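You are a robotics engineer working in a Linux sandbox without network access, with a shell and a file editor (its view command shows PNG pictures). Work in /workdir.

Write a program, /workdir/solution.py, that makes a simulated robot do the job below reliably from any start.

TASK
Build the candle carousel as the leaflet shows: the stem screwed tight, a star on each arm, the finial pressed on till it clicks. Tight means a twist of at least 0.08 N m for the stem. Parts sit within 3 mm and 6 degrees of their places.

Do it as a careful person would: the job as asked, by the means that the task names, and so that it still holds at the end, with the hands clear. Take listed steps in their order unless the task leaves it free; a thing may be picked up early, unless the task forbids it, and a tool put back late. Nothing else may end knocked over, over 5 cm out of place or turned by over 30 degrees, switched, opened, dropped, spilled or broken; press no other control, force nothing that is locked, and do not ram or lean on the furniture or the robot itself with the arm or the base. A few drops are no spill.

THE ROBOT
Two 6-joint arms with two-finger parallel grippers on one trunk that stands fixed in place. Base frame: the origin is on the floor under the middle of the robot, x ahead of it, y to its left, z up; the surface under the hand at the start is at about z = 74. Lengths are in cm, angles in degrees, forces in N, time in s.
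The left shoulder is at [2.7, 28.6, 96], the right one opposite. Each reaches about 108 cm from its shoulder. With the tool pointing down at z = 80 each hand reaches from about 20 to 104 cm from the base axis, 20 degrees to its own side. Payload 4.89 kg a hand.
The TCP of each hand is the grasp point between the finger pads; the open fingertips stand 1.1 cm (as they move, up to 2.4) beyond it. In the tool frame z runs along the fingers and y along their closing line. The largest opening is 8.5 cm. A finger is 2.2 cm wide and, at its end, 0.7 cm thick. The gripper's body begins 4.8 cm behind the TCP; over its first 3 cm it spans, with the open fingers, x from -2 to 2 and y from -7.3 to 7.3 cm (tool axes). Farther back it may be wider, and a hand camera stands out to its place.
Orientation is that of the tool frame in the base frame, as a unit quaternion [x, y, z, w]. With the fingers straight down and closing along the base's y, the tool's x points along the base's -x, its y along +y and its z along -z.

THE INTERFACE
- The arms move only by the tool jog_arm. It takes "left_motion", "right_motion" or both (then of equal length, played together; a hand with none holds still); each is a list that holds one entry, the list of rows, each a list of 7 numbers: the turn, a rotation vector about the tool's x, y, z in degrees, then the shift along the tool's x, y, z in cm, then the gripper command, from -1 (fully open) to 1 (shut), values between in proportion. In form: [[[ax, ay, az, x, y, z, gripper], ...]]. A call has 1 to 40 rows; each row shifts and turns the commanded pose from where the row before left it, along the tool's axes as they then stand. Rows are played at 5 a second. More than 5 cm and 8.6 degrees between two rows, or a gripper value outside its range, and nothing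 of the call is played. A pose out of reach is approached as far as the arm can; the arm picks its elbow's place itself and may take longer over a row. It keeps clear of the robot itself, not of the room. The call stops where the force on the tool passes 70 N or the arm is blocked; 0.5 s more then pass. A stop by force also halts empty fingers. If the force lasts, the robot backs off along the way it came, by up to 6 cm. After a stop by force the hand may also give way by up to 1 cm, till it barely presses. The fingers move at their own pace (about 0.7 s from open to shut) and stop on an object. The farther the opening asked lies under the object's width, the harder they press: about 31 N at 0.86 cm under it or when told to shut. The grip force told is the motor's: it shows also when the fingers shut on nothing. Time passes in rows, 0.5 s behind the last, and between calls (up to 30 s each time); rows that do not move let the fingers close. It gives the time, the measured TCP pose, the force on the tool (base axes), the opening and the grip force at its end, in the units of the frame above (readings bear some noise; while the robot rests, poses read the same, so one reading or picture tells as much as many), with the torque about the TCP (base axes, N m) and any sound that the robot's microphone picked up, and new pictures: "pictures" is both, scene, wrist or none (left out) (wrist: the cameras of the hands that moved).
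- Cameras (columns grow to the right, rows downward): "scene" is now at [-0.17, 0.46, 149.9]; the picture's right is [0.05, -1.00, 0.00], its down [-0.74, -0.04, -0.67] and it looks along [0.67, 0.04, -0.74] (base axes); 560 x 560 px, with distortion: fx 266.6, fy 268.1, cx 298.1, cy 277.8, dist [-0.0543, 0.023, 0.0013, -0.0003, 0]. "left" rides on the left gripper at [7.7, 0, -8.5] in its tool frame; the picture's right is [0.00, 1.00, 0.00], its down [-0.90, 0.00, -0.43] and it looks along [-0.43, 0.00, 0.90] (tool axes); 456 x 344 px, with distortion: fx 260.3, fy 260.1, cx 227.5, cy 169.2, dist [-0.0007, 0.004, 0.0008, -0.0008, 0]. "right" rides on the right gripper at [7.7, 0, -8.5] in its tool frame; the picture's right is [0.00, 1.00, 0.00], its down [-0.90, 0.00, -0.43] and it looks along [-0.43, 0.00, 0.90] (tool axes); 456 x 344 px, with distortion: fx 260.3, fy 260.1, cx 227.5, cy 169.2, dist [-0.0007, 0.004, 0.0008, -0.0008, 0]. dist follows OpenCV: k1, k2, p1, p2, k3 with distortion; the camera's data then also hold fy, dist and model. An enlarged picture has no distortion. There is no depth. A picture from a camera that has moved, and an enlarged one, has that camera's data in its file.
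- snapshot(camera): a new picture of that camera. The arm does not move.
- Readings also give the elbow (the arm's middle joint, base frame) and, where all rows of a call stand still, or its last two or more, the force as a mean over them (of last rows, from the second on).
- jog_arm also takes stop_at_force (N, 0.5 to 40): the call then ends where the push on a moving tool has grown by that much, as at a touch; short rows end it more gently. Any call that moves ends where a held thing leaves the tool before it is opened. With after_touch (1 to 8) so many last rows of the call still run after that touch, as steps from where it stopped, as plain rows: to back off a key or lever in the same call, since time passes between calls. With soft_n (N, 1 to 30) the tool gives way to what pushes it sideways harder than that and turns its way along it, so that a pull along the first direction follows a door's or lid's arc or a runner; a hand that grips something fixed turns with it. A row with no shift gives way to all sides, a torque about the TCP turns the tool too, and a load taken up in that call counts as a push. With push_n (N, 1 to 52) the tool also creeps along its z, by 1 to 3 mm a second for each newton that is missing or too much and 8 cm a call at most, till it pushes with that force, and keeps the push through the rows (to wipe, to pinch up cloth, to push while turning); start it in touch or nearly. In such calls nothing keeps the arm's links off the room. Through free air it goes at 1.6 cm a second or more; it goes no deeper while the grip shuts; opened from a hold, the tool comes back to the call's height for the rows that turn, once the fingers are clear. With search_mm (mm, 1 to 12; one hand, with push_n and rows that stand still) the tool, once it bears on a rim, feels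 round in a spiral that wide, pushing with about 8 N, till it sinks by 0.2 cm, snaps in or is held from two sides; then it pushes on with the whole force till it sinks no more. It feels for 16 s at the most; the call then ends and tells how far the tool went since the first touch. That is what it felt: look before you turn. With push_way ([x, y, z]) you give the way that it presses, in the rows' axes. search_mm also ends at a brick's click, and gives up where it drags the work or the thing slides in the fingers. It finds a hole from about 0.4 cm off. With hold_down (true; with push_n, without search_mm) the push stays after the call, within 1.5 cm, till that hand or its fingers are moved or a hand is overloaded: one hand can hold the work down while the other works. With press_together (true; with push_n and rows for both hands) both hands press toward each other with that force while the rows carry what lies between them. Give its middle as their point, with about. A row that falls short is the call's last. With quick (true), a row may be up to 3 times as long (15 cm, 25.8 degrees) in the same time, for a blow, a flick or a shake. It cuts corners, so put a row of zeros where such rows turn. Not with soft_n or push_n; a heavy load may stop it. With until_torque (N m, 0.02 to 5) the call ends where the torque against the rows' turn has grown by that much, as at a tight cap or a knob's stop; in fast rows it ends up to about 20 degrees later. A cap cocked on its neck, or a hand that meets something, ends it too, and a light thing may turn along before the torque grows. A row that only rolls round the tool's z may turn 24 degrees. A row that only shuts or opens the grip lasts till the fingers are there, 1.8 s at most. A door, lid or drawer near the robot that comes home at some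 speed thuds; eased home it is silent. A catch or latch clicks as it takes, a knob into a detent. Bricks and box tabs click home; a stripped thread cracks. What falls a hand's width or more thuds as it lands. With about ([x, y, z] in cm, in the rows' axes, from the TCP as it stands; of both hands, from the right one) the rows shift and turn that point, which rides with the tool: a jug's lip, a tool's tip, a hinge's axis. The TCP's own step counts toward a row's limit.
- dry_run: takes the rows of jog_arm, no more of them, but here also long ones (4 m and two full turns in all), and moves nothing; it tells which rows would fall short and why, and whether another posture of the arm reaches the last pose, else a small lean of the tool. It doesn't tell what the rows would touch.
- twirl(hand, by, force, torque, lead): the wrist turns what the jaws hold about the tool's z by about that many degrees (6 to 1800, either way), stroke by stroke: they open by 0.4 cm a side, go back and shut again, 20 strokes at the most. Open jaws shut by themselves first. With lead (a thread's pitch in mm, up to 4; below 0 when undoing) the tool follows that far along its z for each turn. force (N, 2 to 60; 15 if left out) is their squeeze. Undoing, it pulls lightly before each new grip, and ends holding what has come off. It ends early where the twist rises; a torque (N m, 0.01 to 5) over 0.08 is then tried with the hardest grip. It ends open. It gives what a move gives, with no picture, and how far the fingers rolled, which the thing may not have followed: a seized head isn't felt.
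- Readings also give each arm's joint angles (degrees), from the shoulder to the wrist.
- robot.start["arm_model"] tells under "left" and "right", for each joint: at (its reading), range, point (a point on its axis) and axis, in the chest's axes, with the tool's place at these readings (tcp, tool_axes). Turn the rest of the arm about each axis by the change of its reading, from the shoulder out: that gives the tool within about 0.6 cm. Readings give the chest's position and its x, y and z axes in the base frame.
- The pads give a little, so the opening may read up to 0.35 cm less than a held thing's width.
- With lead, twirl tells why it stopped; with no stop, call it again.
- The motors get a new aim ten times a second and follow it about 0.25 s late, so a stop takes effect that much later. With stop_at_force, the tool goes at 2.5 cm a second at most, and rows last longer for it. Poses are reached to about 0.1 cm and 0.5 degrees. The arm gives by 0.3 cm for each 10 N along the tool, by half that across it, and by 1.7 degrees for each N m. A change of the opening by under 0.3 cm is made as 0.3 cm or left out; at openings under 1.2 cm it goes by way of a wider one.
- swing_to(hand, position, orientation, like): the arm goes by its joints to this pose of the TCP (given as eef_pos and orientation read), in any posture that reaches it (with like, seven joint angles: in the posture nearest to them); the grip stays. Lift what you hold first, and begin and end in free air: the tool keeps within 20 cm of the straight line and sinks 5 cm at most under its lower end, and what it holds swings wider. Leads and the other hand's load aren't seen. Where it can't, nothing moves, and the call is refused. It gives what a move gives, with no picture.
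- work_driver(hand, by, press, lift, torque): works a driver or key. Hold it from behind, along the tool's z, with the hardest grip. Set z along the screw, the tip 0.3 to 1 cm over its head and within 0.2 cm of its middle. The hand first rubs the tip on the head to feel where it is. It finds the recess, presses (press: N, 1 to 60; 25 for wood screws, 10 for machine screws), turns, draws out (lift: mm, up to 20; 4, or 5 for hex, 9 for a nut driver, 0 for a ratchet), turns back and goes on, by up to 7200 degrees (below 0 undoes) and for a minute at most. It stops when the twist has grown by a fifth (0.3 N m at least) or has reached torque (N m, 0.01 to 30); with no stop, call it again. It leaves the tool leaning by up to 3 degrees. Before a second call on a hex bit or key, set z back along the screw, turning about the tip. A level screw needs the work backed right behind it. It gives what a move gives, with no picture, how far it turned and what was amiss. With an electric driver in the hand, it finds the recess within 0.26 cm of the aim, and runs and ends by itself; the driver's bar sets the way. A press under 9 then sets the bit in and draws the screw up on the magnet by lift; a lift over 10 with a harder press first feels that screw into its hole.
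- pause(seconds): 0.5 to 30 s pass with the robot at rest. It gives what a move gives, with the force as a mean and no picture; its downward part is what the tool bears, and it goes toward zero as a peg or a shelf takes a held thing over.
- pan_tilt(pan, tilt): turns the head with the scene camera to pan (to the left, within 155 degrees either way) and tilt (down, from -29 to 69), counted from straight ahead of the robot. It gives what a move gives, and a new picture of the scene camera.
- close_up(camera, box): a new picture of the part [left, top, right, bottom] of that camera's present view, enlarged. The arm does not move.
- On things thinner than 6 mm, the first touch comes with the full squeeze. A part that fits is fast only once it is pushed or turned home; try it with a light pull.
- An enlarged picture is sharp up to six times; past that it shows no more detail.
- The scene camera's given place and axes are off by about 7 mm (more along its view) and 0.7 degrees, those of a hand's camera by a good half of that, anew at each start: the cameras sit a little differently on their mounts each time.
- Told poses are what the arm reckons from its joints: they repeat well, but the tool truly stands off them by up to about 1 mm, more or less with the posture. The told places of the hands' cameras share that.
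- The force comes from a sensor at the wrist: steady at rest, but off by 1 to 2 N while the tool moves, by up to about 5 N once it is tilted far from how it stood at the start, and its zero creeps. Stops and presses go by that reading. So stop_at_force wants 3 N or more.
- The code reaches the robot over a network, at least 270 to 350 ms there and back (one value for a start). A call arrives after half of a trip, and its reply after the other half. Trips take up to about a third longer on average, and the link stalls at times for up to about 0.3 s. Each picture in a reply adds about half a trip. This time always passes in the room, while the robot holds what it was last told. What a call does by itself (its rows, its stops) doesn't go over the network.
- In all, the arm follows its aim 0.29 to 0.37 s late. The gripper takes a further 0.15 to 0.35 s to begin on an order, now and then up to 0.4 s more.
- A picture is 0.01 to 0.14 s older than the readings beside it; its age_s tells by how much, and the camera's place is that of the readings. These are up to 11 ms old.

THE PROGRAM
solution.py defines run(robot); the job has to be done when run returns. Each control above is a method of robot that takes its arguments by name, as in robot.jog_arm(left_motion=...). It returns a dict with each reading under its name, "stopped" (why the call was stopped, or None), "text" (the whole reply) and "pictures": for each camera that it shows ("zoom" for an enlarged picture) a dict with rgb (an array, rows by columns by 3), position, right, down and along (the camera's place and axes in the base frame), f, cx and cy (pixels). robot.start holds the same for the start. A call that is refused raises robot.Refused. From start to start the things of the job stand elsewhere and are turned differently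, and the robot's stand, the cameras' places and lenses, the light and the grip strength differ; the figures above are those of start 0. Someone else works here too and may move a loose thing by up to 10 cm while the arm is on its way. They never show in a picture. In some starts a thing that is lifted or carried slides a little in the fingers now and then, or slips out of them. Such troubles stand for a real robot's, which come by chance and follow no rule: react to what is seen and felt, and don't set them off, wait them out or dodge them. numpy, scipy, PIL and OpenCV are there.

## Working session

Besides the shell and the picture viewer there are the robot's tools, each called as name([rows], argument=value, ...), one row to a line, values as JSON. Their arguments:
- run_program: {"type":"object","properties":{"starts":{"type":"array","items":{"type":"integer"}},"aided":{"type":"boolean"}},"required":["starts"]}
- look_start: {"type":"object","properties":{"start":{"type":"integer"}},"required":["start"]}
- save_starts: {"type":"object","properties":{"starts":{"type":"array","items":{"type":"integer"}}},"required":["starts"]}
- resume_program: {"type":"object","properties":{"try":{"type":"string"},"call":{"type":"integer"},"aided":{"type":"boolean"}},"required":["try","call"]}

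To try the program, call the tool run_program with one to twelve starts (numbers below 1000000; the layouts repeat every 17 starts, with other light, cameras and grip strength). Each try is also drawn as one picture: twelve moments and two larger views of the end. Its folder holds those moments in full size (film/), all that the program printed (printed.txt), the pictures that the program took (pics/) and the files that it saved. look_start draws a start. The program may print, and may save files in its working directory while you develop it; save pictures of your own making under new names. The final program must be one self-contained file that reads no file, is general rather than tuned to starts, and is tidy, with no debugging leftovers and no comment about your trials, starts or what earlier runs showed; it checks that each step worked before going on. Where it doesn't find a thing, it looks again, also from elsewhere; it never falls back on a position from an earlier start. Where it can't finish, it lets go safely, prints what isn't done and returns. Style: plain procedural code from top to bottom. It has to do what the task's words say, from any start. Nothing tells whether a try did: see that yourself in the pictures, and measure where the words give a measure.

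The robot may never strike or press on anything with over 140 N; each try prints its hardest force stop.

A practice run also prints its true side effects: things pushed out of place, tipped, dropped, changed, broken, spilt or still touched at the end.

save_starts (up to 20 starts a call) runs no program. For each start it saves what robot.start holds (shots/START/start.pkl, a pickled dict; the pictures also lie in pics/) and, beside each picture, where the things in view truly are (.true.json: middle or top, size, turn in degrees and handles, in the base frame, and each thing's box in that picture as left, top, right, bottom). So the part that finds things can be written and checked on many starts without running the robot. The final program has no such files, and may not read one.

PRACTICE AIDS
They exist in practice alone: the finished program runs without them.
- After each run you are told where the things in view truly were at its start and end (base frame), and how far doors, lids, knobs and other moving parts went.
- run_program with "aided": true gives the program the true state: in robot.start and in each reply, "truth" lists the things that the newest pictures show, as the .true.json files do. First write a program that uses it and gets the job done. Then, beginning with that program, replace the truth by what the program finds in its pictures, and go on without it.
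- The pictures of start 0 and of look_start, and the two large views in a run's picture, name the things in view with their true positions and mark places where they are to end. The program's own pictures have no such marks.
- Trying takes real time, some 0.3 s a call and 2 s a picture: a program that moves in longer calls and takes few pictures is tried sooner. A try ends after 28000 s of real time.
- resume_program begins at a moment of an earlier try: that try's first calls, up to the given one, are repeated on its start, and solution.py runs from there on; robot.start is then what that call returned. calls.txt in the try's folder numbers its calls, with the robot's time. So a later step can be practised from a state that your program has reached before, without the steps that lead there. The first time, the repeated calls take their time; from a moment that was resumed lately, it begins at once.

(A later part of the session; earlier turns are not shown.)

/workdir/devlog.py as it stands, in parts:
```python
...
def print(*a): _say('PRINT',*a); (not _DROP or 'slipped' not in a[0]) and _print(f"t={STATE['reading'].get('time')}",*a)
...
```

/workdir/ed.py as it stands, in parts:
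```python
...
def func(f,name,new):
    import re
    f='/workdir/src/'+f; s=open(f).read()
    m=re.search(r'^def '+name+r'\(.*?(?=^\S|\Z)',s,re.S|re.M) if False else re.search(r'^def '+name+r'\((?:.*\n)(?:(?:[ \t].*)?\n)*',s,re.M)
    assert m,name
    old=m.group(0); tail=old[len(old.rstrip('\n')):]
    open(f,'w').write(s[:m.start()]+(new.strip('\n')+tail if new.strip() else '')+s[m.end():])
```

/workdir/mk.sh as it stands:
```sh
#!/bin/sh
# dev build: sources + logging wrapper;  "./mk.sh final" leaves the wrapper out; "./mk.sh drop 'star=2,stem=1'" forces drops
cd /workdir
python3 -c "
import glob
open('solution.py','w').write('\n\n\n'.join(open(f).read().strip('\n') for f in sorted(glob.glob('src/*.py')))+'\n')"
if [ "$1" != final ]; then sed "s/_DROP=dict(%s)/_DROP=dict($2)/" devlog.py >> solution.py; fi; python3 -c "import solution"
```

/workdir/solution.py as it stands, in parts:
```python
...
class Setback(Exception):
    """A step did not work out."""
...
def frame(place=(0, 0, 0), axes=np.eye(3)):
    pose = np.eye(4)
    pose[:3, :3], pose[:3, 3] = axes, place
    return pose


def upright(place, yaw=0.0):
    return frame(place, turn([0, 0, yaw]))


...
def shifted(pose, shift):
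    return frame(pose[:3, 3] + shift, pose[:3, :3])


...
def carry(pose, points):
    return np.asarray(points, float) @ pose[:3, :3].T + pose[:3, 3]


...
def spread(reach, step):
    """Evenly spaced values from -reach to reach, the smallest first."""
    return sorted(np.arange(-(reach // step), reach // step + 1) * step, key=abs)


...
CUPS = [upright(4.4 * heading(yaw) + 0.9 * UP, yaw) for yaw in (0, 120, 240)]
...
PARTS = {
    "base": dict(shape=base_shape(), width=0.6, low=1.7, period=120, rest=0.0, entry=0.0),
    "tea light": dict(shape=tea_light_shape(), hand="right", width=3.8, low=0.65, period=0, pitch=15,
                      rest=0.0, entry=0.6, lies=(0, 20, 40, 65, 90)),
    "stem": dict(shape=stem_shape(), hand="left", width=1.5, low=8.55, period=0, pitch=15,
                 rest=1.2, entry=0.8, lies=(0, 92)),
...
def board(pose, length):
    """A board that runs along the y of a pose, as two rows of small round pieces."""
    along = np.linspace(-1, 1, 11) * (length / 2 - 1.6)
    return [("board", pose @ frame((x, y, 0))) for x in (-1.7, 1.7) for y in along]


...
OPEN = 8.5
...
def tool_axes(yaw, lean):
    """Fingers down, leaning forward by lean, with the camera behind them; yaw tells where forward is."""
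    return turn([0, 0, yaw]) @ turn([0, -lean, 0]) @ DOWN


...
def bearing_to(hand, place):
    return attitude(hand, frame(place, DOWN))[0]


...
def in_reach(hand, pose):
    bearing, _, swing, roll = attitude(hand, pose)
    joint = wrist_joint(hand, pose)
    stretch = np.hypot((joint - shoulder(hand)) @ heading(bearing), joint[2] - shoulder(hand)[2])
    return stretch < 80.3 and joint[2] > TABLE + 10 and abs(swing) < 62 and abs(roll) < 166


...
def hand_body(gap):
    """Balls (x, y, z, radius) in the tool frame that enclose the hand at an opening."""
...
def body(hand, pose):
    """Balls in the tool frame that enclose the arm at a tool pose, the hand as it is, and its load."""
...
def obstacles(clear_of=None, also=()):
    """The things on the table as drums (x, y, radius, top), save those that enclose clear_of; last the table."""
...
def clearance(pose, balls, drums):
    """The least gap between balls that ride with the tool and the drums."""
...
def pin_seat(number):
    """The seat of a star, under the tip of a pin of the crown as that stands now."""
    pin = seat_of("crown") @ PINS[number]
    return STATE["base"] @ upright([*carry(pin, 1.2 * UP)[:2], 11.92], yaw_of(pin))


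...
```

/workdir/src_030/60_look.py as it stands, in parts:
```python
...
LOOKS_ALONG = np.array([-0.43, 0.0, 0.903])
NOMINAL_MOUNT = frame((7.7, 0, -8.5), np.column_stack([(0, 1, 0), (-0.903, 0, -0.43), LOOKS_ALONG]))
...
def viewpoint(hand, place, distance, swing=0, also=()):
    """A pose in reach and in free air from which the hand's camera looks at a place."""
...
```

```bash
cd /workdir; python3 - <<'E'
import pickle, numpy as np
R=pickle.load(open('runs/037_start72/rec.pkl','rb'))
for i in range(687,696):
    c,a,r=R['calls'][i]
    n=len(a['right_motion'][0]) if 'right_motion' in a else ''
    print(i+1,c,n,r.get('right_eef_pos'),np.round(r.get('right_orientation',0),2),r.get('right_finger_gap'),r.get('right_grip_force'),r.get('right_wrist_force'),(r.get('stopped') or '')[:60])
    if i in(691,): print(np.round(a['right_motion'][0],1))
E
sed -n 1,120p src/60_look.py
```

```text
688 jog_arm 8 [91.37, -32.84, 86.14] [ 0.33  0.94 -0.03  0.08] 8.51 0.0 [-0.1, 0.1, 0.7] 
689 close_up  None 0 None None None 
690 jog_arm 15 [93.37, -35.05, 81.36] [-0.26  0.95  0.04  0.17] 8.51 0.1 [-0.5, 0.0, 1.7] 
691 close_up  None 0 None None None 
692 jog_arm 11 [91.54, -33.23, 81.38] [ 0.  1. -0.  0.] 1.21 21.7 [-3.6, -0.7, 12.5] 
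[[-0.  -0.  -0.  -0.   0.   0.   1. ]
 [-0.   2.4  3.9  0.1  0.3 -0.   1. ]
 [ 0.1  2.4  3.9 -0.3  0.3 -1.3  1. ]
 [ 0.3  2.4  3.8 -0.   0.3 -0.5  1. ]
 [ 0.5  2.3  3.8  0.   0.3 -0.4  1. ]
 [ 0.7  2.3  3.7  0.1  0.3  0.   1. ]
 [ 0.9  2.2  3.7  0.2  0.2  0.1  1. ]
 [ 1.   2.2  3.6  0.2  0.2  0.1  1. ]
 [ 1.2  2.1  3.6  0.2  0.2 -0.   1. ]
 [ 0.4  0.7  1.2  0.1  0.1  2.5  1. ]
 [ 0.   0.   0.   0.   0.   0.   1. ]]
693 jog_arm 10 [91.65, -33.23, 80.34] [ 0.  1. -0.  0.] 1.21 21.6 [-0.2, 0.3, -0.3] stopped in row 5 (right hand): the force on the tool changed
694 jog_arm 3 [91.52, -33.22, 84.43] [ 0.  1. -0.  0.] 1.21 21.3 [0.0, 0.0, -0.9] 
695 jog_arm 5 [90.01, -34.44, 83.51] [ 0.03  0.98 -0.    0.17] 8.47 0.1 [0.1, -0.3, 1.8] 
696 close_up  None 0 None None None 
# ---------------------------------------------------------------- looking with the hand cameras

LOOKS_ALONG = np.array([-0.43, 0.0, 0.903])
NOMINAL_MOUNT = frame((7.7, 0, -8.5), np.column_stack([(0, 1, 0), (-0.903, 0, -0.43), LOOKS_ALONG]))
SEEN, PLAINLY_SEEN = 0.35, 0.48


def finger_boxes(gap):
    """Boxes in the tool frame that enclose the fingers."""
    tip, half = fingertip(gap), gap / 2
    finger = [((-1.1, half + 0.04, tip - 3.8), (1.12, half + 0.7, tip + 0.02)),
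              ((-0.9, half + 0.6, tip - 4.0), (0.9, half + 1.7, tip - 0.8)),
              ((-2.0, half + 0.04, -12.0), (2.0, half + 3.2, tip - 3.8))]
    return [np.multiply(box, [1, side, 1]) for box in finger for side in (-1, 1)]


def close_up(hand, camera, points, margin):
    """An enlarged view of some points, with a margin round them, from a hand's camera at this pose."""
    wide = STATE["robot"].start["pictures"][hand]
    size = np.array(wide["rgb"].shape[1::-1])
    pixels = project({"camera": camera, "f": wide["f"], "middle": np.array([wide["cx"], wide["cy"]])}, points)
    pad = margin * wide["f"] / norm(np.mean(points, axis=0) - camera[:3, 3])
    low, high = np.clip(pixels.min(axis=0) - pad, 0, size), np.clip(pixels.max(axis=0) + pad, 0, size)
    half = size / 2 * max(1 / 6, *((high - low) / size))
    middle = np.clip((low + high) / 2, half, size - half)
    box = [float(edge) for edge in np.round([*(middle - half), *(middle + half)], 1)]
    return make_view(call("close_up", camera=hand, box=box)["pictures"]["zoom"], camera)


def calibrate(hand):
    """Find how a camera really sits on its hand, from where it sees the open finger pads."""
    pads = [pad_shape(opening(hand), side) for side in (-1, 1)]
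    wide = make_view(call("snapshot", camera=hand)["pictures"][hand], NOMINAL_MOUNT)
    slack = [1, 1, 1, 0.5, 0.5, 0.5]
    guesses = [frame(depth * LOOKS_ALONG) for depth in spread(1.5, 0.15)]
    rough, _ = match(join(*pads), wide, guesses, 1.6, slack, np.eye(4), tries=6)
    pairs = [(pad, close_up(hand, NOMINAL_MOUNT, carry(rough, pad["points"]), 0.3)) for pad in pads]
    fits = [refine(pairs, frame(rough[:3, 3] + depth * LOOKS_ALONG), np.eye(4), slack) for depth in spread(0.12, 0.06)]
    scores = [min(support(pad, fit, view) for pad, view in pairs) for fit in fits]
    STATE["mount"][hand] = inv(fits[np.argmax(scores)]) @ NOMINAL_MOUNT
    return max(scores) > 0.45


def look(hand, points, margin):
    """An enlarged view of some points that knows what the fingers hide."""
    view = close_up(hand, tool(hand) @ STATE["mount"][hand], points, margin)
    view["boxes"] = [(tool(hand), finger_boxes(opening(hand)))]
    return view


def viewpoint(hand, place, distance, swing=0, also=()):
    """A pose in reach and in free air from which the hand's camera looks at a place."""
    drums = obstacles(also=also)
    for farther, aside, back, lean in product((0, 12), spread(40, 20), range(0, 12, 3), (10, 20, 30, 40)):
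        axes = tool_axes(bearing_to(hand, place) + swing + aside, lean)
        pose = frame(place - axes @ (NOMINAL_MOUNT[:3, 3] + (distance + farther + back) * LOOKS_ALONG), axes)
        if in_reach(hand, pose) and clearance(pose, body(hand, pose), drums) > 1.5:
            return pose
    raise Setback(f"the {hand} hand cannot get a view of the place")


def face(hand, place, distance=17):
    """Bring a hand's camera to bear on a place, unless the hand is over it already."""
    if is_steep(tool(hand)) or flat_distance(tool(hand)[:3, 3], place) > 6:
        travel(hand, viewpoint(hand, place, distance))


def overlook(hand):
    view = make_view(call("snapshot", camera=hand)["pictures"][hand], tool(hand) @ STATE["mount"][hand])
    return {**view, "colours": colours(view), "charts": {}}


def survey(views):
    """Spot the things on the table in the views of both hands."""
    built, allowed = [kind for kind, _ in STATE["built"]], table_top(views)
    STATE["loose"] = []
    for kind, count, yaws in (("stand", 1, range(90, 270, 4)), ("base", 1, [0]), ("tea light", 3, [0]),
                              ("fan", 1, [0]), ("stem", 1, [0]), ("crown", 1, range(0, 120, 6)), ("finial", 1, [0])):
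        for _ in range(count - built.count(kind)):
            pose = spot(views, patterns()[kind], yaws, allowed)
            if pose is None:
                break
            found = [(kind, pose)] if kind != "stand" else board(pose, 22) + [
                (name, pose @ frame((0, y, 0))) for name in ("post", "star") for y in (7, 0, -7)]
            for name, place in found:
                STATE["loose"].append((name, shifted(place, PARTS[name]["rest"] * UP)))
                paint_out(views, extent(*STATE["loose"][-1]))
            for name, place in carousel() if kind == "base" else ():
                paint_out(views, extent(name, place) + pose[:3, 3] - STATE["base"][:3, 3])
    ends = [pose[:3, 3] for kind, pose in STATE["loose"] if kind in ("stem", "fan")]
    if len(ends) == 2 and abs(flat_distance(*ends) - 22) < 2:
        STATE["peg board"] = board(upright([*np.mean(ends, axis=0)[:2], TABLE], azimuth(ends[1] - ends[0]) + 90), 27)


def overview():
    """Park both hands and take their views of the table."""
    for hand in HANDS:
        park(hand)
    return [overlook(hand) for hand in HANDS]


def begin_step():
    """Survey the table, and keep the views to tell later what has changed."""
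    STATE.update({"views before": overview(), "taken": [], "mishaps": [], "left at": None})
    survey(STATE["views before"])


def sightings(hand, kind):
    """Where things of a kind have been spotted. When these are used up, look again, also from elsewhere."""
    for lookout in [None] + lookouts(hand):
        if lookout is not None:
            travel(hand, lookout, OPEN)
            survey([overlook(either) for either in HANDS])
        yield from [pose for name, pose in STATE["loose"] if name == kind]


def forget(pose):
    STATE["loose"] = [thing for thing in STATE["loose"] if thing[1] is not pose]
```

```bash
cd /workdir; sed -n '120,230p' src/60_look.py; cat src/65_stray.py; cat src/00_head.py
```

```text
def screens(hand, kind, pose):
    """The solids that may hide a part: those of the carousel and of the hand's load, but not its own."""
    things = carousel()
    if STATE["held"][hand]:
        things.append((STATE["held"][hand][0], tool(hand) @ STATE["held"][hand][1]))
    things = [thing for thing in things if thing[0] != kind or norm(thing[1][:3, 3] - pose[:3, 3]) > 1.5]
    return [(place, PARTS[name]["shape"]["solids"] + PARTS[name].get("shade", [])) for name, place in things]


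def look_at(hand, kind, pose, margin):
    """An enlarged view of a part that knows what hides it."""
    return {**look(hand, extent(kind, pose), margin), "screens": screens(hand, kind, pose)}


def slack_of(kind, pose, tilt):
    """How far a measured part may be off the guess, in upright axes."""
    if is_lying(pose):
        return [2, 2, 0.15, tilt, tilt, 5]
    return [2, 2, 0.15, tilt, tilt, 5 if PARTS[kind]["period"] else 0]


def sight(hand, kind, guess, reach, spin=0.0, tilt=0.3, least=SEEN):
    """Measure a part that is within reach of a guess, spun and tilted by up to so much; None if it isn't there."""
    yaws = spread(spin if is_lying(guess) else min(spin, PARTS[kind]["period"] / 2), 4)
    view = look_at(hand, kind, guess, reach + (1.0 if kind == "star" else 0.4))
    away = heading(azimuth(guess[:3, 3] - view["camera"][:3, 3]))
    guesses = [moved(guess @ frame(axes=turn([0, tip, 0])), frame(guess[:3, 3]), [*step * away, 0, 0, yaw])
               for yaw in yaws for step in spread(reach, 0.6) for tip in spread(tilt if kind == "star" else 0, 2)]
    pose, score = match(PARTS[kind]["shape"], view, guesses, reach, slack_of(kind, guess, tilt))
    return pose if score > least else None


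def measure_load(hand):
    """Measure how the part lies in the fingers now, since it may have slid; returns its pose."""
    kind, held = STATE["held"][hand]
    part, pose = PARTS[kind], tool(hand) @ held
    view = look_at(hand, kind, pose, 0.9)
    if len(outline(part["shape"], pose, view)[0]) < 90:
        # The carousel hides most of it, so the last measure stands.
        return pose
    view["searched"] = askew = kind == "stem" and is_steep(inv(held))
    about = upright(carry(inv(held), (fingertip(part["width"]) - 1) * UP) * UP, azimuth(held[1, :3]) - 90)
    swing, tip = (6, 32) if askew else (0, 20)
    turns = product(spread(swing, 2), spread(tip, 4), spread(12 if part["period"] else 0, 4))
    guesses = [moved(pose, pose @ about, [0, 0, -drop, *angles]) for angles in turns for drop in (0, 0.4)]
    slack = np.array([1, 0.05, 1, 2 if askew else 1, 10, 4 if part["period"] else 0])
    fit = match(part["shape"], view, guesses, 0.9, slack, about)
    if kind in ("stem", "star", "finial"):
        # One camera tells the distance of a slim part poorly, so that is kept unless another fits clearly better.
        ray = carry(inv(pose @ about), view["camera"][:3, 3])
        slack[2 if abs(ray[2]) > 1.4 * abs(ray[0]) else 0] = 0.003
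        kept = match(part["shape"], view, guesses, 0.9, slack, about)
        fit = fit if fit[1] > kept[1] + 0.1 else kept
    if fit[1] < SEEN:
        raise Setback(f"the {kind} can't be made out in the fingers")
    STATE["held"][hand] = (kind, inv(tool(hand)) @ fit[0])
    return fit[0]


def seat_of(kind):
    """Where a part that has been put on sits, in the frame of the base; None before that."""
    return next((seat for name, seat in STATE["built"] if name == kind), None)


def note_seat(kind, seat):
    """Note where a part on the base sits now; the stars go round with the crown."""
    change, riders = seat @ inv(seat_of(kind)), ("crown", "star") if kind == "crown" else (kind,)
    STATE["built"] = [(name, change @ old if name in riders else old) for name, old in STATE["built"]]


def measure_base(hand):
    """Measure the base again, together with the stem once that is tight; tells whether it is still there."""
    pose = sight(hand, "base", STATE["base"], 0.6, spin=4, tilt=0.1)
    if pose is None:
        return False
    STATE["base"] = pose
    if STATE["tight"]:
        stem = pose @ seat_of("stem")
        stem = refine([(PARTS["stem"]["shape"], look_at(hand, "stem", stem, 0.6))], stem, stem,
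                      [0.02, 0.02, 0.02, 0.2, 0.2, 0], reaches=(3, 2, 1.2, 1.2))
        STATE["base"] = stem @ inv(seat_of("stem"))
    return True


def measure_crown(hand):
    """Measure the crown on the stem, where it spins and rocks freely; tells whether it is still there."""
    pose = sight(hand, "crown", STATE["base"] @ seat_of("crown"), 0.5, spin=60, tilt=3)
    if pose is not None:
        note_seat("crown", inv(STATE["base"]) @ pose)
    return pose is not None


def find_base(hand):
    """Find the base, wherever it has been moved to."""
    yaw = 0 if STATE["base"] is None else yaw_of(STATE["base"])
    for guess in sightings(hand, "base"):
        forget(guess)
        STATE["base"] = upright(guess[:3, 3], yaw)
        travel(hand, viewpoint(hand, guess[:3, 3], 24))
        pose = sight(hand, "base", STATE["base"], 1.8, spin=60, tilt=0.1)
        if pose is not None:
            STATE["base"] = pose
            return
    raise Setback("the base was not found")


# ---------------------------------------------------------------- finding parts that got away


def table_room(also_free=False):
    """For each cell how far the bare table reached all round it at the start of the step."""
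    free = bare_table(STATE["views before"]) | also_free
    return CELL * cv2.distanceTransform(free.astype(np.uint8), cv2.DIST_L2, 5)


def changed_places(views):
    """The places where these views differ from those at the start of the step, the plainest first."""
    total, near = np.zeros(CHART.shape[:2], np.float32), np.ones((3, 3), np.uint8)
    cells = np.dstack([CHART, np.full(total.shape, TABLE + 0.8)])
    explained = [(kind, pose) for kind, pose in STATE["taken"] + carousel() if kind != "base" and not is_lying(pose)]
    for before, now in zip(STATE["views before"], views):
        old, new = (np.log(sample(cv2.GaussianBlur(view["rgb"], (0, 0), 1.0), project(view, cells)) + 8)
                    for view in (before, now))
        old, new = (colour - 0.6 * colour.mean(axis=2, keepdims=True) for colour in (old, new))
        change = norm(np.maximum(0, np.maximum(new - cv2.dilate(old, near), cv2.erode(old, near) - new)), axis=2)
        unexplained = np.pad(np.ones(np.subtract(now["rgb"].shape[:2], 8), np.float32), 4)
        for kind, pose in explained:
            blank(unexplained, project(now, extent(kind, pose)))
        total = np.maximum(total, change * sample(unexplained, project(now, cells)))
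    total, places = cv2.GaussianBlur(np.clip(total - 0.04, 0, 0.3), (0, 0), 2.5) * (cells[..., 0] < 103), []
    while len(places) < 5 and total.max() > 0.01:
        place = cells[np.unravel_index(np.argmax(total), total.shape)]
        total[norm(cells - place, axis=2) < 4.5] = 0
        places.append(place)
    return places


def resting_poses(kind, place):
    """Poses in which a part may rest on the table with its middle over a place."""
    shape, period, poses = PARTS[kind]["shape"], PARTS[kind]["period"], []
    for tip in PARTS[kind]["lies"]:
        yaws = range(0, 360, 10 if period else 5) if tip else [0]
        for yaw, roll in product(yaws, range(0, period or 1, 30 if tip else 8)):
            axes = turn([0, 0, yaw]) @ turn([0, tip, 0]) @ turn([0, 0, roll])
            lowest = (shape["points"] @ axes[2]).min()
            poses.append(frame([*(place - axes @ shape["middle"])[:2], TABLE - lowest], axes))
    return poses


def recognise(shape, view, poses, reach):
    """The best fit of a shape that lies about as in one of many poses, and its support."""
    ray = carry(poses[0], shape["middle"]) - view["camera"][:3, 3]
    ray /= norm(ray)
    searched, turns = {**view, "searched": True}, np.vstack([np.zeros(3), np.eye(3), -np.eye(3)])
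    depths = np.linspace(-2.4, 0.9, np.clip(1200 // len(poses), 3, 10))
    guesses, likely = [shifted(pose, depth * ray) for pose in poses for depth in depths], []
    for angle, slide in ((12, reach), (8, 1.0), (5, 1.0), (3, 1.0)):
        slides = sorted(((*best_slide(shape, guess, searched, slide), guess) for guess in guesses), key=first)
        poses = [shifted(guess, shift) for _, shift, guess in slides[-2 * angle:]]
        guesses = [moved(pose, frame(carry(pose, shape["middle"])), [*depth * angle * ray, *angle * axis])
                   for pose in poses for axis in turns for depth in (0, -0.08, 0.08)]
        likely += poses
    fits = [match(shape, either, likely[::-1], reach / 2, [2, 2, 2, 6, 6, 5], tries=12)[0]
            for either in (view, searched)]
    pose = max(fits, key=lambda fit: support(shape, fit, view) + 3 * support(shape, fit, searched))
    return pose, support(shape, pose, view)


def search_place(hand, kind, place):
    """Look at a place from two sides for a part that lies there anyhow; returns its pose or None."""
    shape, reach = PARTS[kind]["shape"], 5.0 if kind in ("stem", "crown", "fan") else 3.0
    travel(hand, viewpoint(hand, place, 14 + 2 * reach), OPEN)
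    poses = resting_poses(kind, place)
    view = {**look(hand, np.vstack([extent(kind, pose) for pose in poses]), reach),
            "screens": screens(hand, kind, poses[0])}
    pose, score = recognise(shape, view, poses, reach)
    if score < SEEN or any(name == kind and norm((inv(other) @ pose)[:3, 3]) < 1.5 for name, other in carousel()):
        return None
    views, fits = [], [pose]
    for swing in (-35, 35):
        also = [(kind, fits[-1])]
        travel(hand, viewpoint(hand, middle_of(kind, fits[-1]), 12 + reach, swing, also), also=also)
        views.append(look_at(hand, kind, fits[-1], reach / 2))
        fits.append(recognise(shape, views[-1], fits[-1:], reach / 2)[0])
    for view in views:
        fits.append(match(shape, view, fits[-1:], 1.0, [1, 1, 1, 4, 4, 5])[0])
    pose = triangulate(shape, views, fits[-2:])
    together = min(support(shape, pose, view) for view in views)
    apart = min(support(shape, fit, view) for fit, view in zip(fits[-2:], views))
    return pose if together > SEEN or apart > PLAINLY_SEEN else None


def hands_for(kind, place):
    """The hands that can work at a place, first the one that is better placed for a part there."""
    hands = sorted(HANDS, key=lambda hand: -SIDE[hand] * place[1] - 16 * (hand == PARTS[kind]["hand"]))
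    return [hand for hand in hands if SIDE[hand] * place[1] > -20]


def retrieve(kind, goal):
    """Look for a part that has got away: on its seat, where it was taken, and wherever the table has changed."""
    views = overview()
    last, places, guesses = STATE["left at"], changed_places(views), [goal]
    survey(views)
    STATE["loose"] = [thing for thing in STATE["loose"] if thing[0] != kind or kind in ("tea light", "star")]
    if last is not None:
        places.append(np.array([*last[:2, 3], TABLE + 0.8]))
        guesses += [pose for _, pose in STATE["taken"][-1:] if not is_lying(pose)]
        guesses = [guess for guess in guesses if flat_distance(guess[:3, 3], last[:3, 3]) < 6]
    for guess in guesses:
        hand = hands_for(kind, guess[:3, 3])[0]
        swing = wrap(yaw_of(guess) + 180 - bearing_to(hand, guess[:3, 3])) if kind == "star" else 0
        travel(hand, viewpoint(hand, middle_of(kind, guess), 17, np.clip(swing, -120, 120)))
        pose = sight(hand, kind, guess, 1.0, spin=180, tilt=4, least=PLAINLY_SEEN)
        if pose is not None:
            return pose
    for place in places:
        with suppress(Setback):
            pose = search_place(hands_for(kind, place)[0], kind, place)
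            if pose is not None:
                return pose
    return None
"""Build the candle carousel in the order of its leaflet.

Things are spotted by colour in wide pictures of the hand cameras and then measured by
matching their outlines to enlarged pictures. Lengths are in cm, angles in degrees,
and a pose is a 4 x 4 matrix in the robot's base frame.
"""

from contextlib import suppress
from itertools import product

import cv2
import numpy as np
from numpy.linalg import inv, norm
from scipy.spatial.transform import Rotation

HANDS = ("left", "right")
TABLE = 74.0
UP = np.array([0.0, 0.0, 1.0])

# What the program knows as it goes: the robot, its last reading, and where things are.
STATE = {}


class Setback(Exception):
    """A step did not work out."""
```

```bash
cd /workdir; sed -n '/FORCED/,$p' runs/037_start70/log.txt | grep "FORCED\|PRINT\|lay_out\|search_place (\|search_place None\|is_seated\|stopped\|thud" | cut -c1-170 | tail -60
```

```text
[206|486.9] FORCED DROP star travel 1 (92.76 -37.24 85.70) yaw -173.7 tilt 165.9
[208|490.4] PRINT Setback: the star slipped out of the fingers.
[221|524.6] search_place None right
[223|531.6] search_place None right
[229|564.8] search_place None right
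[235|606.1] search_place None right
[237|618.0] search_place None right
[239|632.1] search_place None right
[243|651.8] is_seated star False d (22.63 -36.17 -5.64) tilt 0.1 dyaw 116.3
[252|670.3] FORCED DROP star travel 1 (91.50 -30.52 85.64) yaw -174.2 tilt 166.1
[254|673.6] PRINT Setback: the star slipped out of the fingers.
[267|714.3] search_place None right
[273|747.4] search_place None right
[275|758.1] search_place None right
[277|774.0] search_place None right
[280|793.8] search_place None left
[283|813.5] search_place None right
[289|833.3] is_seated star False d (21.33 -29.32 -5.62) tilt 0.0 dyaw 116.3
[297|850.9] FORCED DROP star travel 3 (89.72 -23.00 85.66) yaw -177.3 tilt 166.4
[299|854.7] PRINT Setback: the star slipped out of the fingers.
[312|897.4] search_place None right
[318|931.9] search_place (86.65 -25.12 75.07) yaw -53.0 tilt 90.5 right
[318|931.9] is_seated star False d (13.67 -30.05 -10.86) tilt 90.5 dyaw -127.1
[337|1003.0]     jog_arm r (72.68 3.40 88.35) F (-1.1 -3.6 1.4) gap 1.25 stopped in row 18 (right hand): the force on the tool changed by as much as was asked; the 
[338|1003.0] is_seated star True d (0.01 -0.08 -0.22) tilt 0.3 dyaw 0.1
[343|1015.7] is_seated star True d (-0.11 -0.13 -0.12) tilt 4.6 dyaw 1.8
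[398|1133.8] search_place (94.31 -38.62 75.76) yaw 179.9 tilt 55.3 right
[398|1133.8] is_seated star False d (29.25 -35.85 -10.15) tilt 55.3 dyaw -14.1
[405|1159.3]     jog_arm r (70.37 -22.06 77.97) F (1.3 -0.8 -1.8) gap 1.25 stopped in row 9 (right hand): the force on the tool changed by as much as was asked; the  
[413|1188.7] search_place (70.51 -22.75 74.61) yaw 174.0 tilt 71.6 right
[413|1188.7] lay_out (70.51 -22.75 74.61) yaw 174.0 tilt 71.6
[425|1233.6]     jog_arm r (63.50 -3.18 88.29) F (3.6 -2.9 0.3) gap 1.25 stopped in row 18 (right hand): the force on the tool changed by as much as was asked; the 
[426|1233.6] is_seated star True d (0.03 -0.04 -0.17) tilt 0.3 dyaw -0.8
[431|1242.5] is_seated star True d (0.06 -0.01 -0.01) tilt 3.4 dyaw -0.7
[483|1344.8] search_place None left
[490|1394.5] search_place None right
[496|1436.8] search_place None right
[498|1445.5] search_place None right
[500|1461.3] search_place None right
[500|1461.3] PRINT Setback: the star was not found.
[555|1598.9] search_place (93.14 -29.61 75.90) yaw 90.8 tilt 91.5 right
[555|1598.9] is_seated star False d (17.58 -23.72 -10.03) tilt 91.5 dyaw 136.9
[562|1625.0]     jog_arm r (69.55 -22.19 77.07) F (3.8 -2.0 -1.0) gap 1.17 stopped in row 10 (right hand): the force on the tool changed by as much as was asked; the 
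[570|1646.8] search_place (70.18 -22.28 74.93) yaw 169.5 tilt 92.9 right
[570|1646.8] lay_out (70.18 -22.28 74.93) yaw 169.5 tilt 92.9
[587|1704.7]     jog_arm r (74.45 -4.67 89.37) F (4.6 1.8 -1.9) gap 1.25 stopped in row 11 (right hand): the force on the tool changed by as much as was asked; the 
[588|1707.8]     jog_arm r (74.48 -4.75 88.46) F (4.7 0.4 -0.5) gap 1.25 stopped in row 11 (right hand): the force on the tool changed by as much as was asked; the 
[589|1707.8] is_seated star True d (0.05 -0.08 -0.21) tilt 0.2 dyaw 0.2
[594|1717.9] is_seated star True d (-0.04 0.07 0.09) tilt 1.3 dyaw 0.2
[598|1722.4] PRINT Not done: the fan, the finial
```

```bash
cd /workdir; cp -r src src_037; python3 - <<'E'
from ed import *
func('60_look.py','viewpoint','''def viewpoint(hand, place, distance, swing=0, also=()):
    """A pose in reach and in free air, with room to open or shut, from which a hand's camera looks at a place."""
    drums, swept = obstacles(also=also), np.vstack([hand_body(gap) for gap in np.linspace(0, OPEN, 4)])
    for farther, aside, back, lean in product((0, 12), spread(40, 20), range(0, 12, 3), (10, 20, 30, 40)):
        axes = tool_axes(bearing_to(hand, place) + swing + aside, lean)
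        pose = frame(place - axes @ (NOMINAL_MOUNT[:3, 3] + (distance + farther + back) * LOOKS_ALONG), axes)
        if (in_reach(hand, pose) and clearance(pose, body(hand, pose), drums) > 1.5
                and clearance(pose, swept, drums) > 0.3):
            return pose
    raise Setback(f"the {hand} hand cannot get a view of the place")
''')
E
diff -r src src_037; awk 'length>120' src/*.py; ./mk.sh final; cat > /tmp/t_vp.py <<'E'
import sys; sys.path.insert(0,'/workdir')
import numpy as np, importlib.util
def load(p,n):
    s=importlib.util.spec_from_file_location(n,p); m=importlib.util.module_from_spec(s); s.loader.exec_module(m); return m
N=load('/workdir/solution.py','n'); O=load('/workdir/old/solution_031.py','o')
rng=np.random.default_rng(0)
from collections import Counter
C=Counter()
for it in range(25):
  yaw=rng.uniform(-120,-60); sy=rng.uniform(165,195); sp=(rng.uniform(91,96),rng.uniform(-36,-25))
  stray=np.array([sp[0]+rng.uniform(-7,3),sp[1]+rng.uniform(-10,10),74.8])
  for stage in range(5):
    for gap in (0,2.2,5,8.5):
      res=[]
      for M in (O,N):
        S=M.STATE; S.clear()
        S.update(reading={'right_finger_gap':gap,'left_finger_gap':gap},asked=dict(left=gap,right=gap),held=dict(left=None,right=None),taken=[],base=M.upright((71.3,-2,74),yaw))
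        S['peg board']=[]
        st=M.upright((*sp,74),sy)
        S['loose']=[(n,M.shifted(p,M.PARTS[n]['rest']*M.UP)) for n,p in M.board(st,22)+[(n,st@M.frame((0,y,0))) for n in('post','star') for y in(7,0,-7)]]
        S['built']=[('tea light',c) for c in M.CUPS]
        if stage>=1: S['built'].append(('stem',M.frame(1.6*M.UP)))
        if stage>=2:
            S['built'].append(('crown',M.upright(11.6*M.UP,60)))
            S['built']+=[('star',M.inv(S['base'])@M.pin_seat(n)) for n in range(3)]
        if stage>=3: S['built'].append(('fan',M.upright(13.4*M.UP,60)))
        if stage>=4: S['built'].append(('finial',M.frame(16*M.UP)))
        B=S['base']; r={}
        for name,h,pl,d in [('base','right',B[:3,3],24),('stem','left',M.carry(B,6*M.UP),22),('crown','right',M.carry(B,11.6*M.UP),17),('crownL','left',M.carry(B,11.6*M.UP),17),('fin','right',M.carry(B,12*M.UP),20),('tea','right',M.carry(B@M.CUPS[0],0.7*M.UP),17),('stray15','right',stray,15),('stray20','right',stray,20)]:
            try: r[name]=M.viewpoint(h,pl,d)
            except M.Setback: r[name]=np.zeros((4,4))
        res.append(r)
      for k in res[0]:
        C[k,'n']+=1
        if not np.allclose(res[0][k],res[1][k]): C[k,'changed',stage if 'stray' not in k else '',gap]+=1
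        if not res[1][k].any(): C[k,'fail new']+=1
        if not res[0][k].any(): C[k,'fail old']+=1
for k in sorted(C,key=str): print(k,C[k])
E
python3 /tmp/t_vp.py
```

```text
diff -r src/60_look.py src_037/60_look.py
52,53c52,53
<     """A pose in reach and in free air, with room to open or shut, from which a hand's camera looks at a place."""
<     drums, swept = obstacles(also=also), np.vstack([hand_body(gap) for gap in np.linspace(0, OPEN, 4)])
---
>     """A pose in reach and in free air from which the hand's camera looks at a place."""
>     drums = obstacles(also=also)
57,58c57
<         if (in_reach(hand, pose) and clearance(pose, body(hand, pose), drums) > 1.5
<                 and clearance(pose, swept, drums) > 0.3):
---
>         if in_reach(hand, pose) and clearance(pose, body(hand, pose), drums) > 1.5:
('base', 'changed', 2, 8.5) 17
('base', 'changed', 3, 8.5) 17
('base', 'changed', 4, 8.5) 17
('base', 'n') 500
('crown', 'changed', 1, 5) 25
('crown', 'changed', 1, 8.5) 25
('crown', 'changed', 2, 5) 25
('crown', 'changed', 2, 8.5) 25
('crown', 'n') 500
('crownL', 'changed', 1, 5) 25
('crownL', 'changed', 1, 8.5) 25
('crownL', 'changed', 2, 5) 25
('crownL', 'changed', 2, 8.5) 25
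('crownL', 'n') 500
('fin', 'n') 500
('stem', 'changed', 3, 8.5) 6
('stem', 'changed', 4, 8.5) 6
('stem', 'n') 500
('stray15', 'changed', '', 5) 5
('stray15', 'changed', '', 8.5) 10
('stray15', 'n') 500
('stray20', 'changed', '', 8.5) 30
('stray20', 'n') 500
('tea', 'changed', 1, 0) 5
('tea', 'changed', 2, 0) 1
('tea', 'changed', 2, 8.5) 5
('tea', 'changed', 3, 0) 1
('tea', 'changed', 3, 8.5) 5
('tea', 'changed', 4, 0) 1
('tea', 'changed', 4, 8.5) 5
('tea', 'n') 500
```

```bash
cd /workdir; ./mk.sh final; grep -c "development wrapper" solution.py; cp solution.py old/solution_038.py; cp -r src src_038; python3 -m pyflakes solution.py 2>&1 | head; wc -l solution.py; df -h /workdir | tail -1
```

```text
0
python3.13: No module named pyflakes
1835 solution.py
/dev/vda        252G   18G   64G  22% /
```

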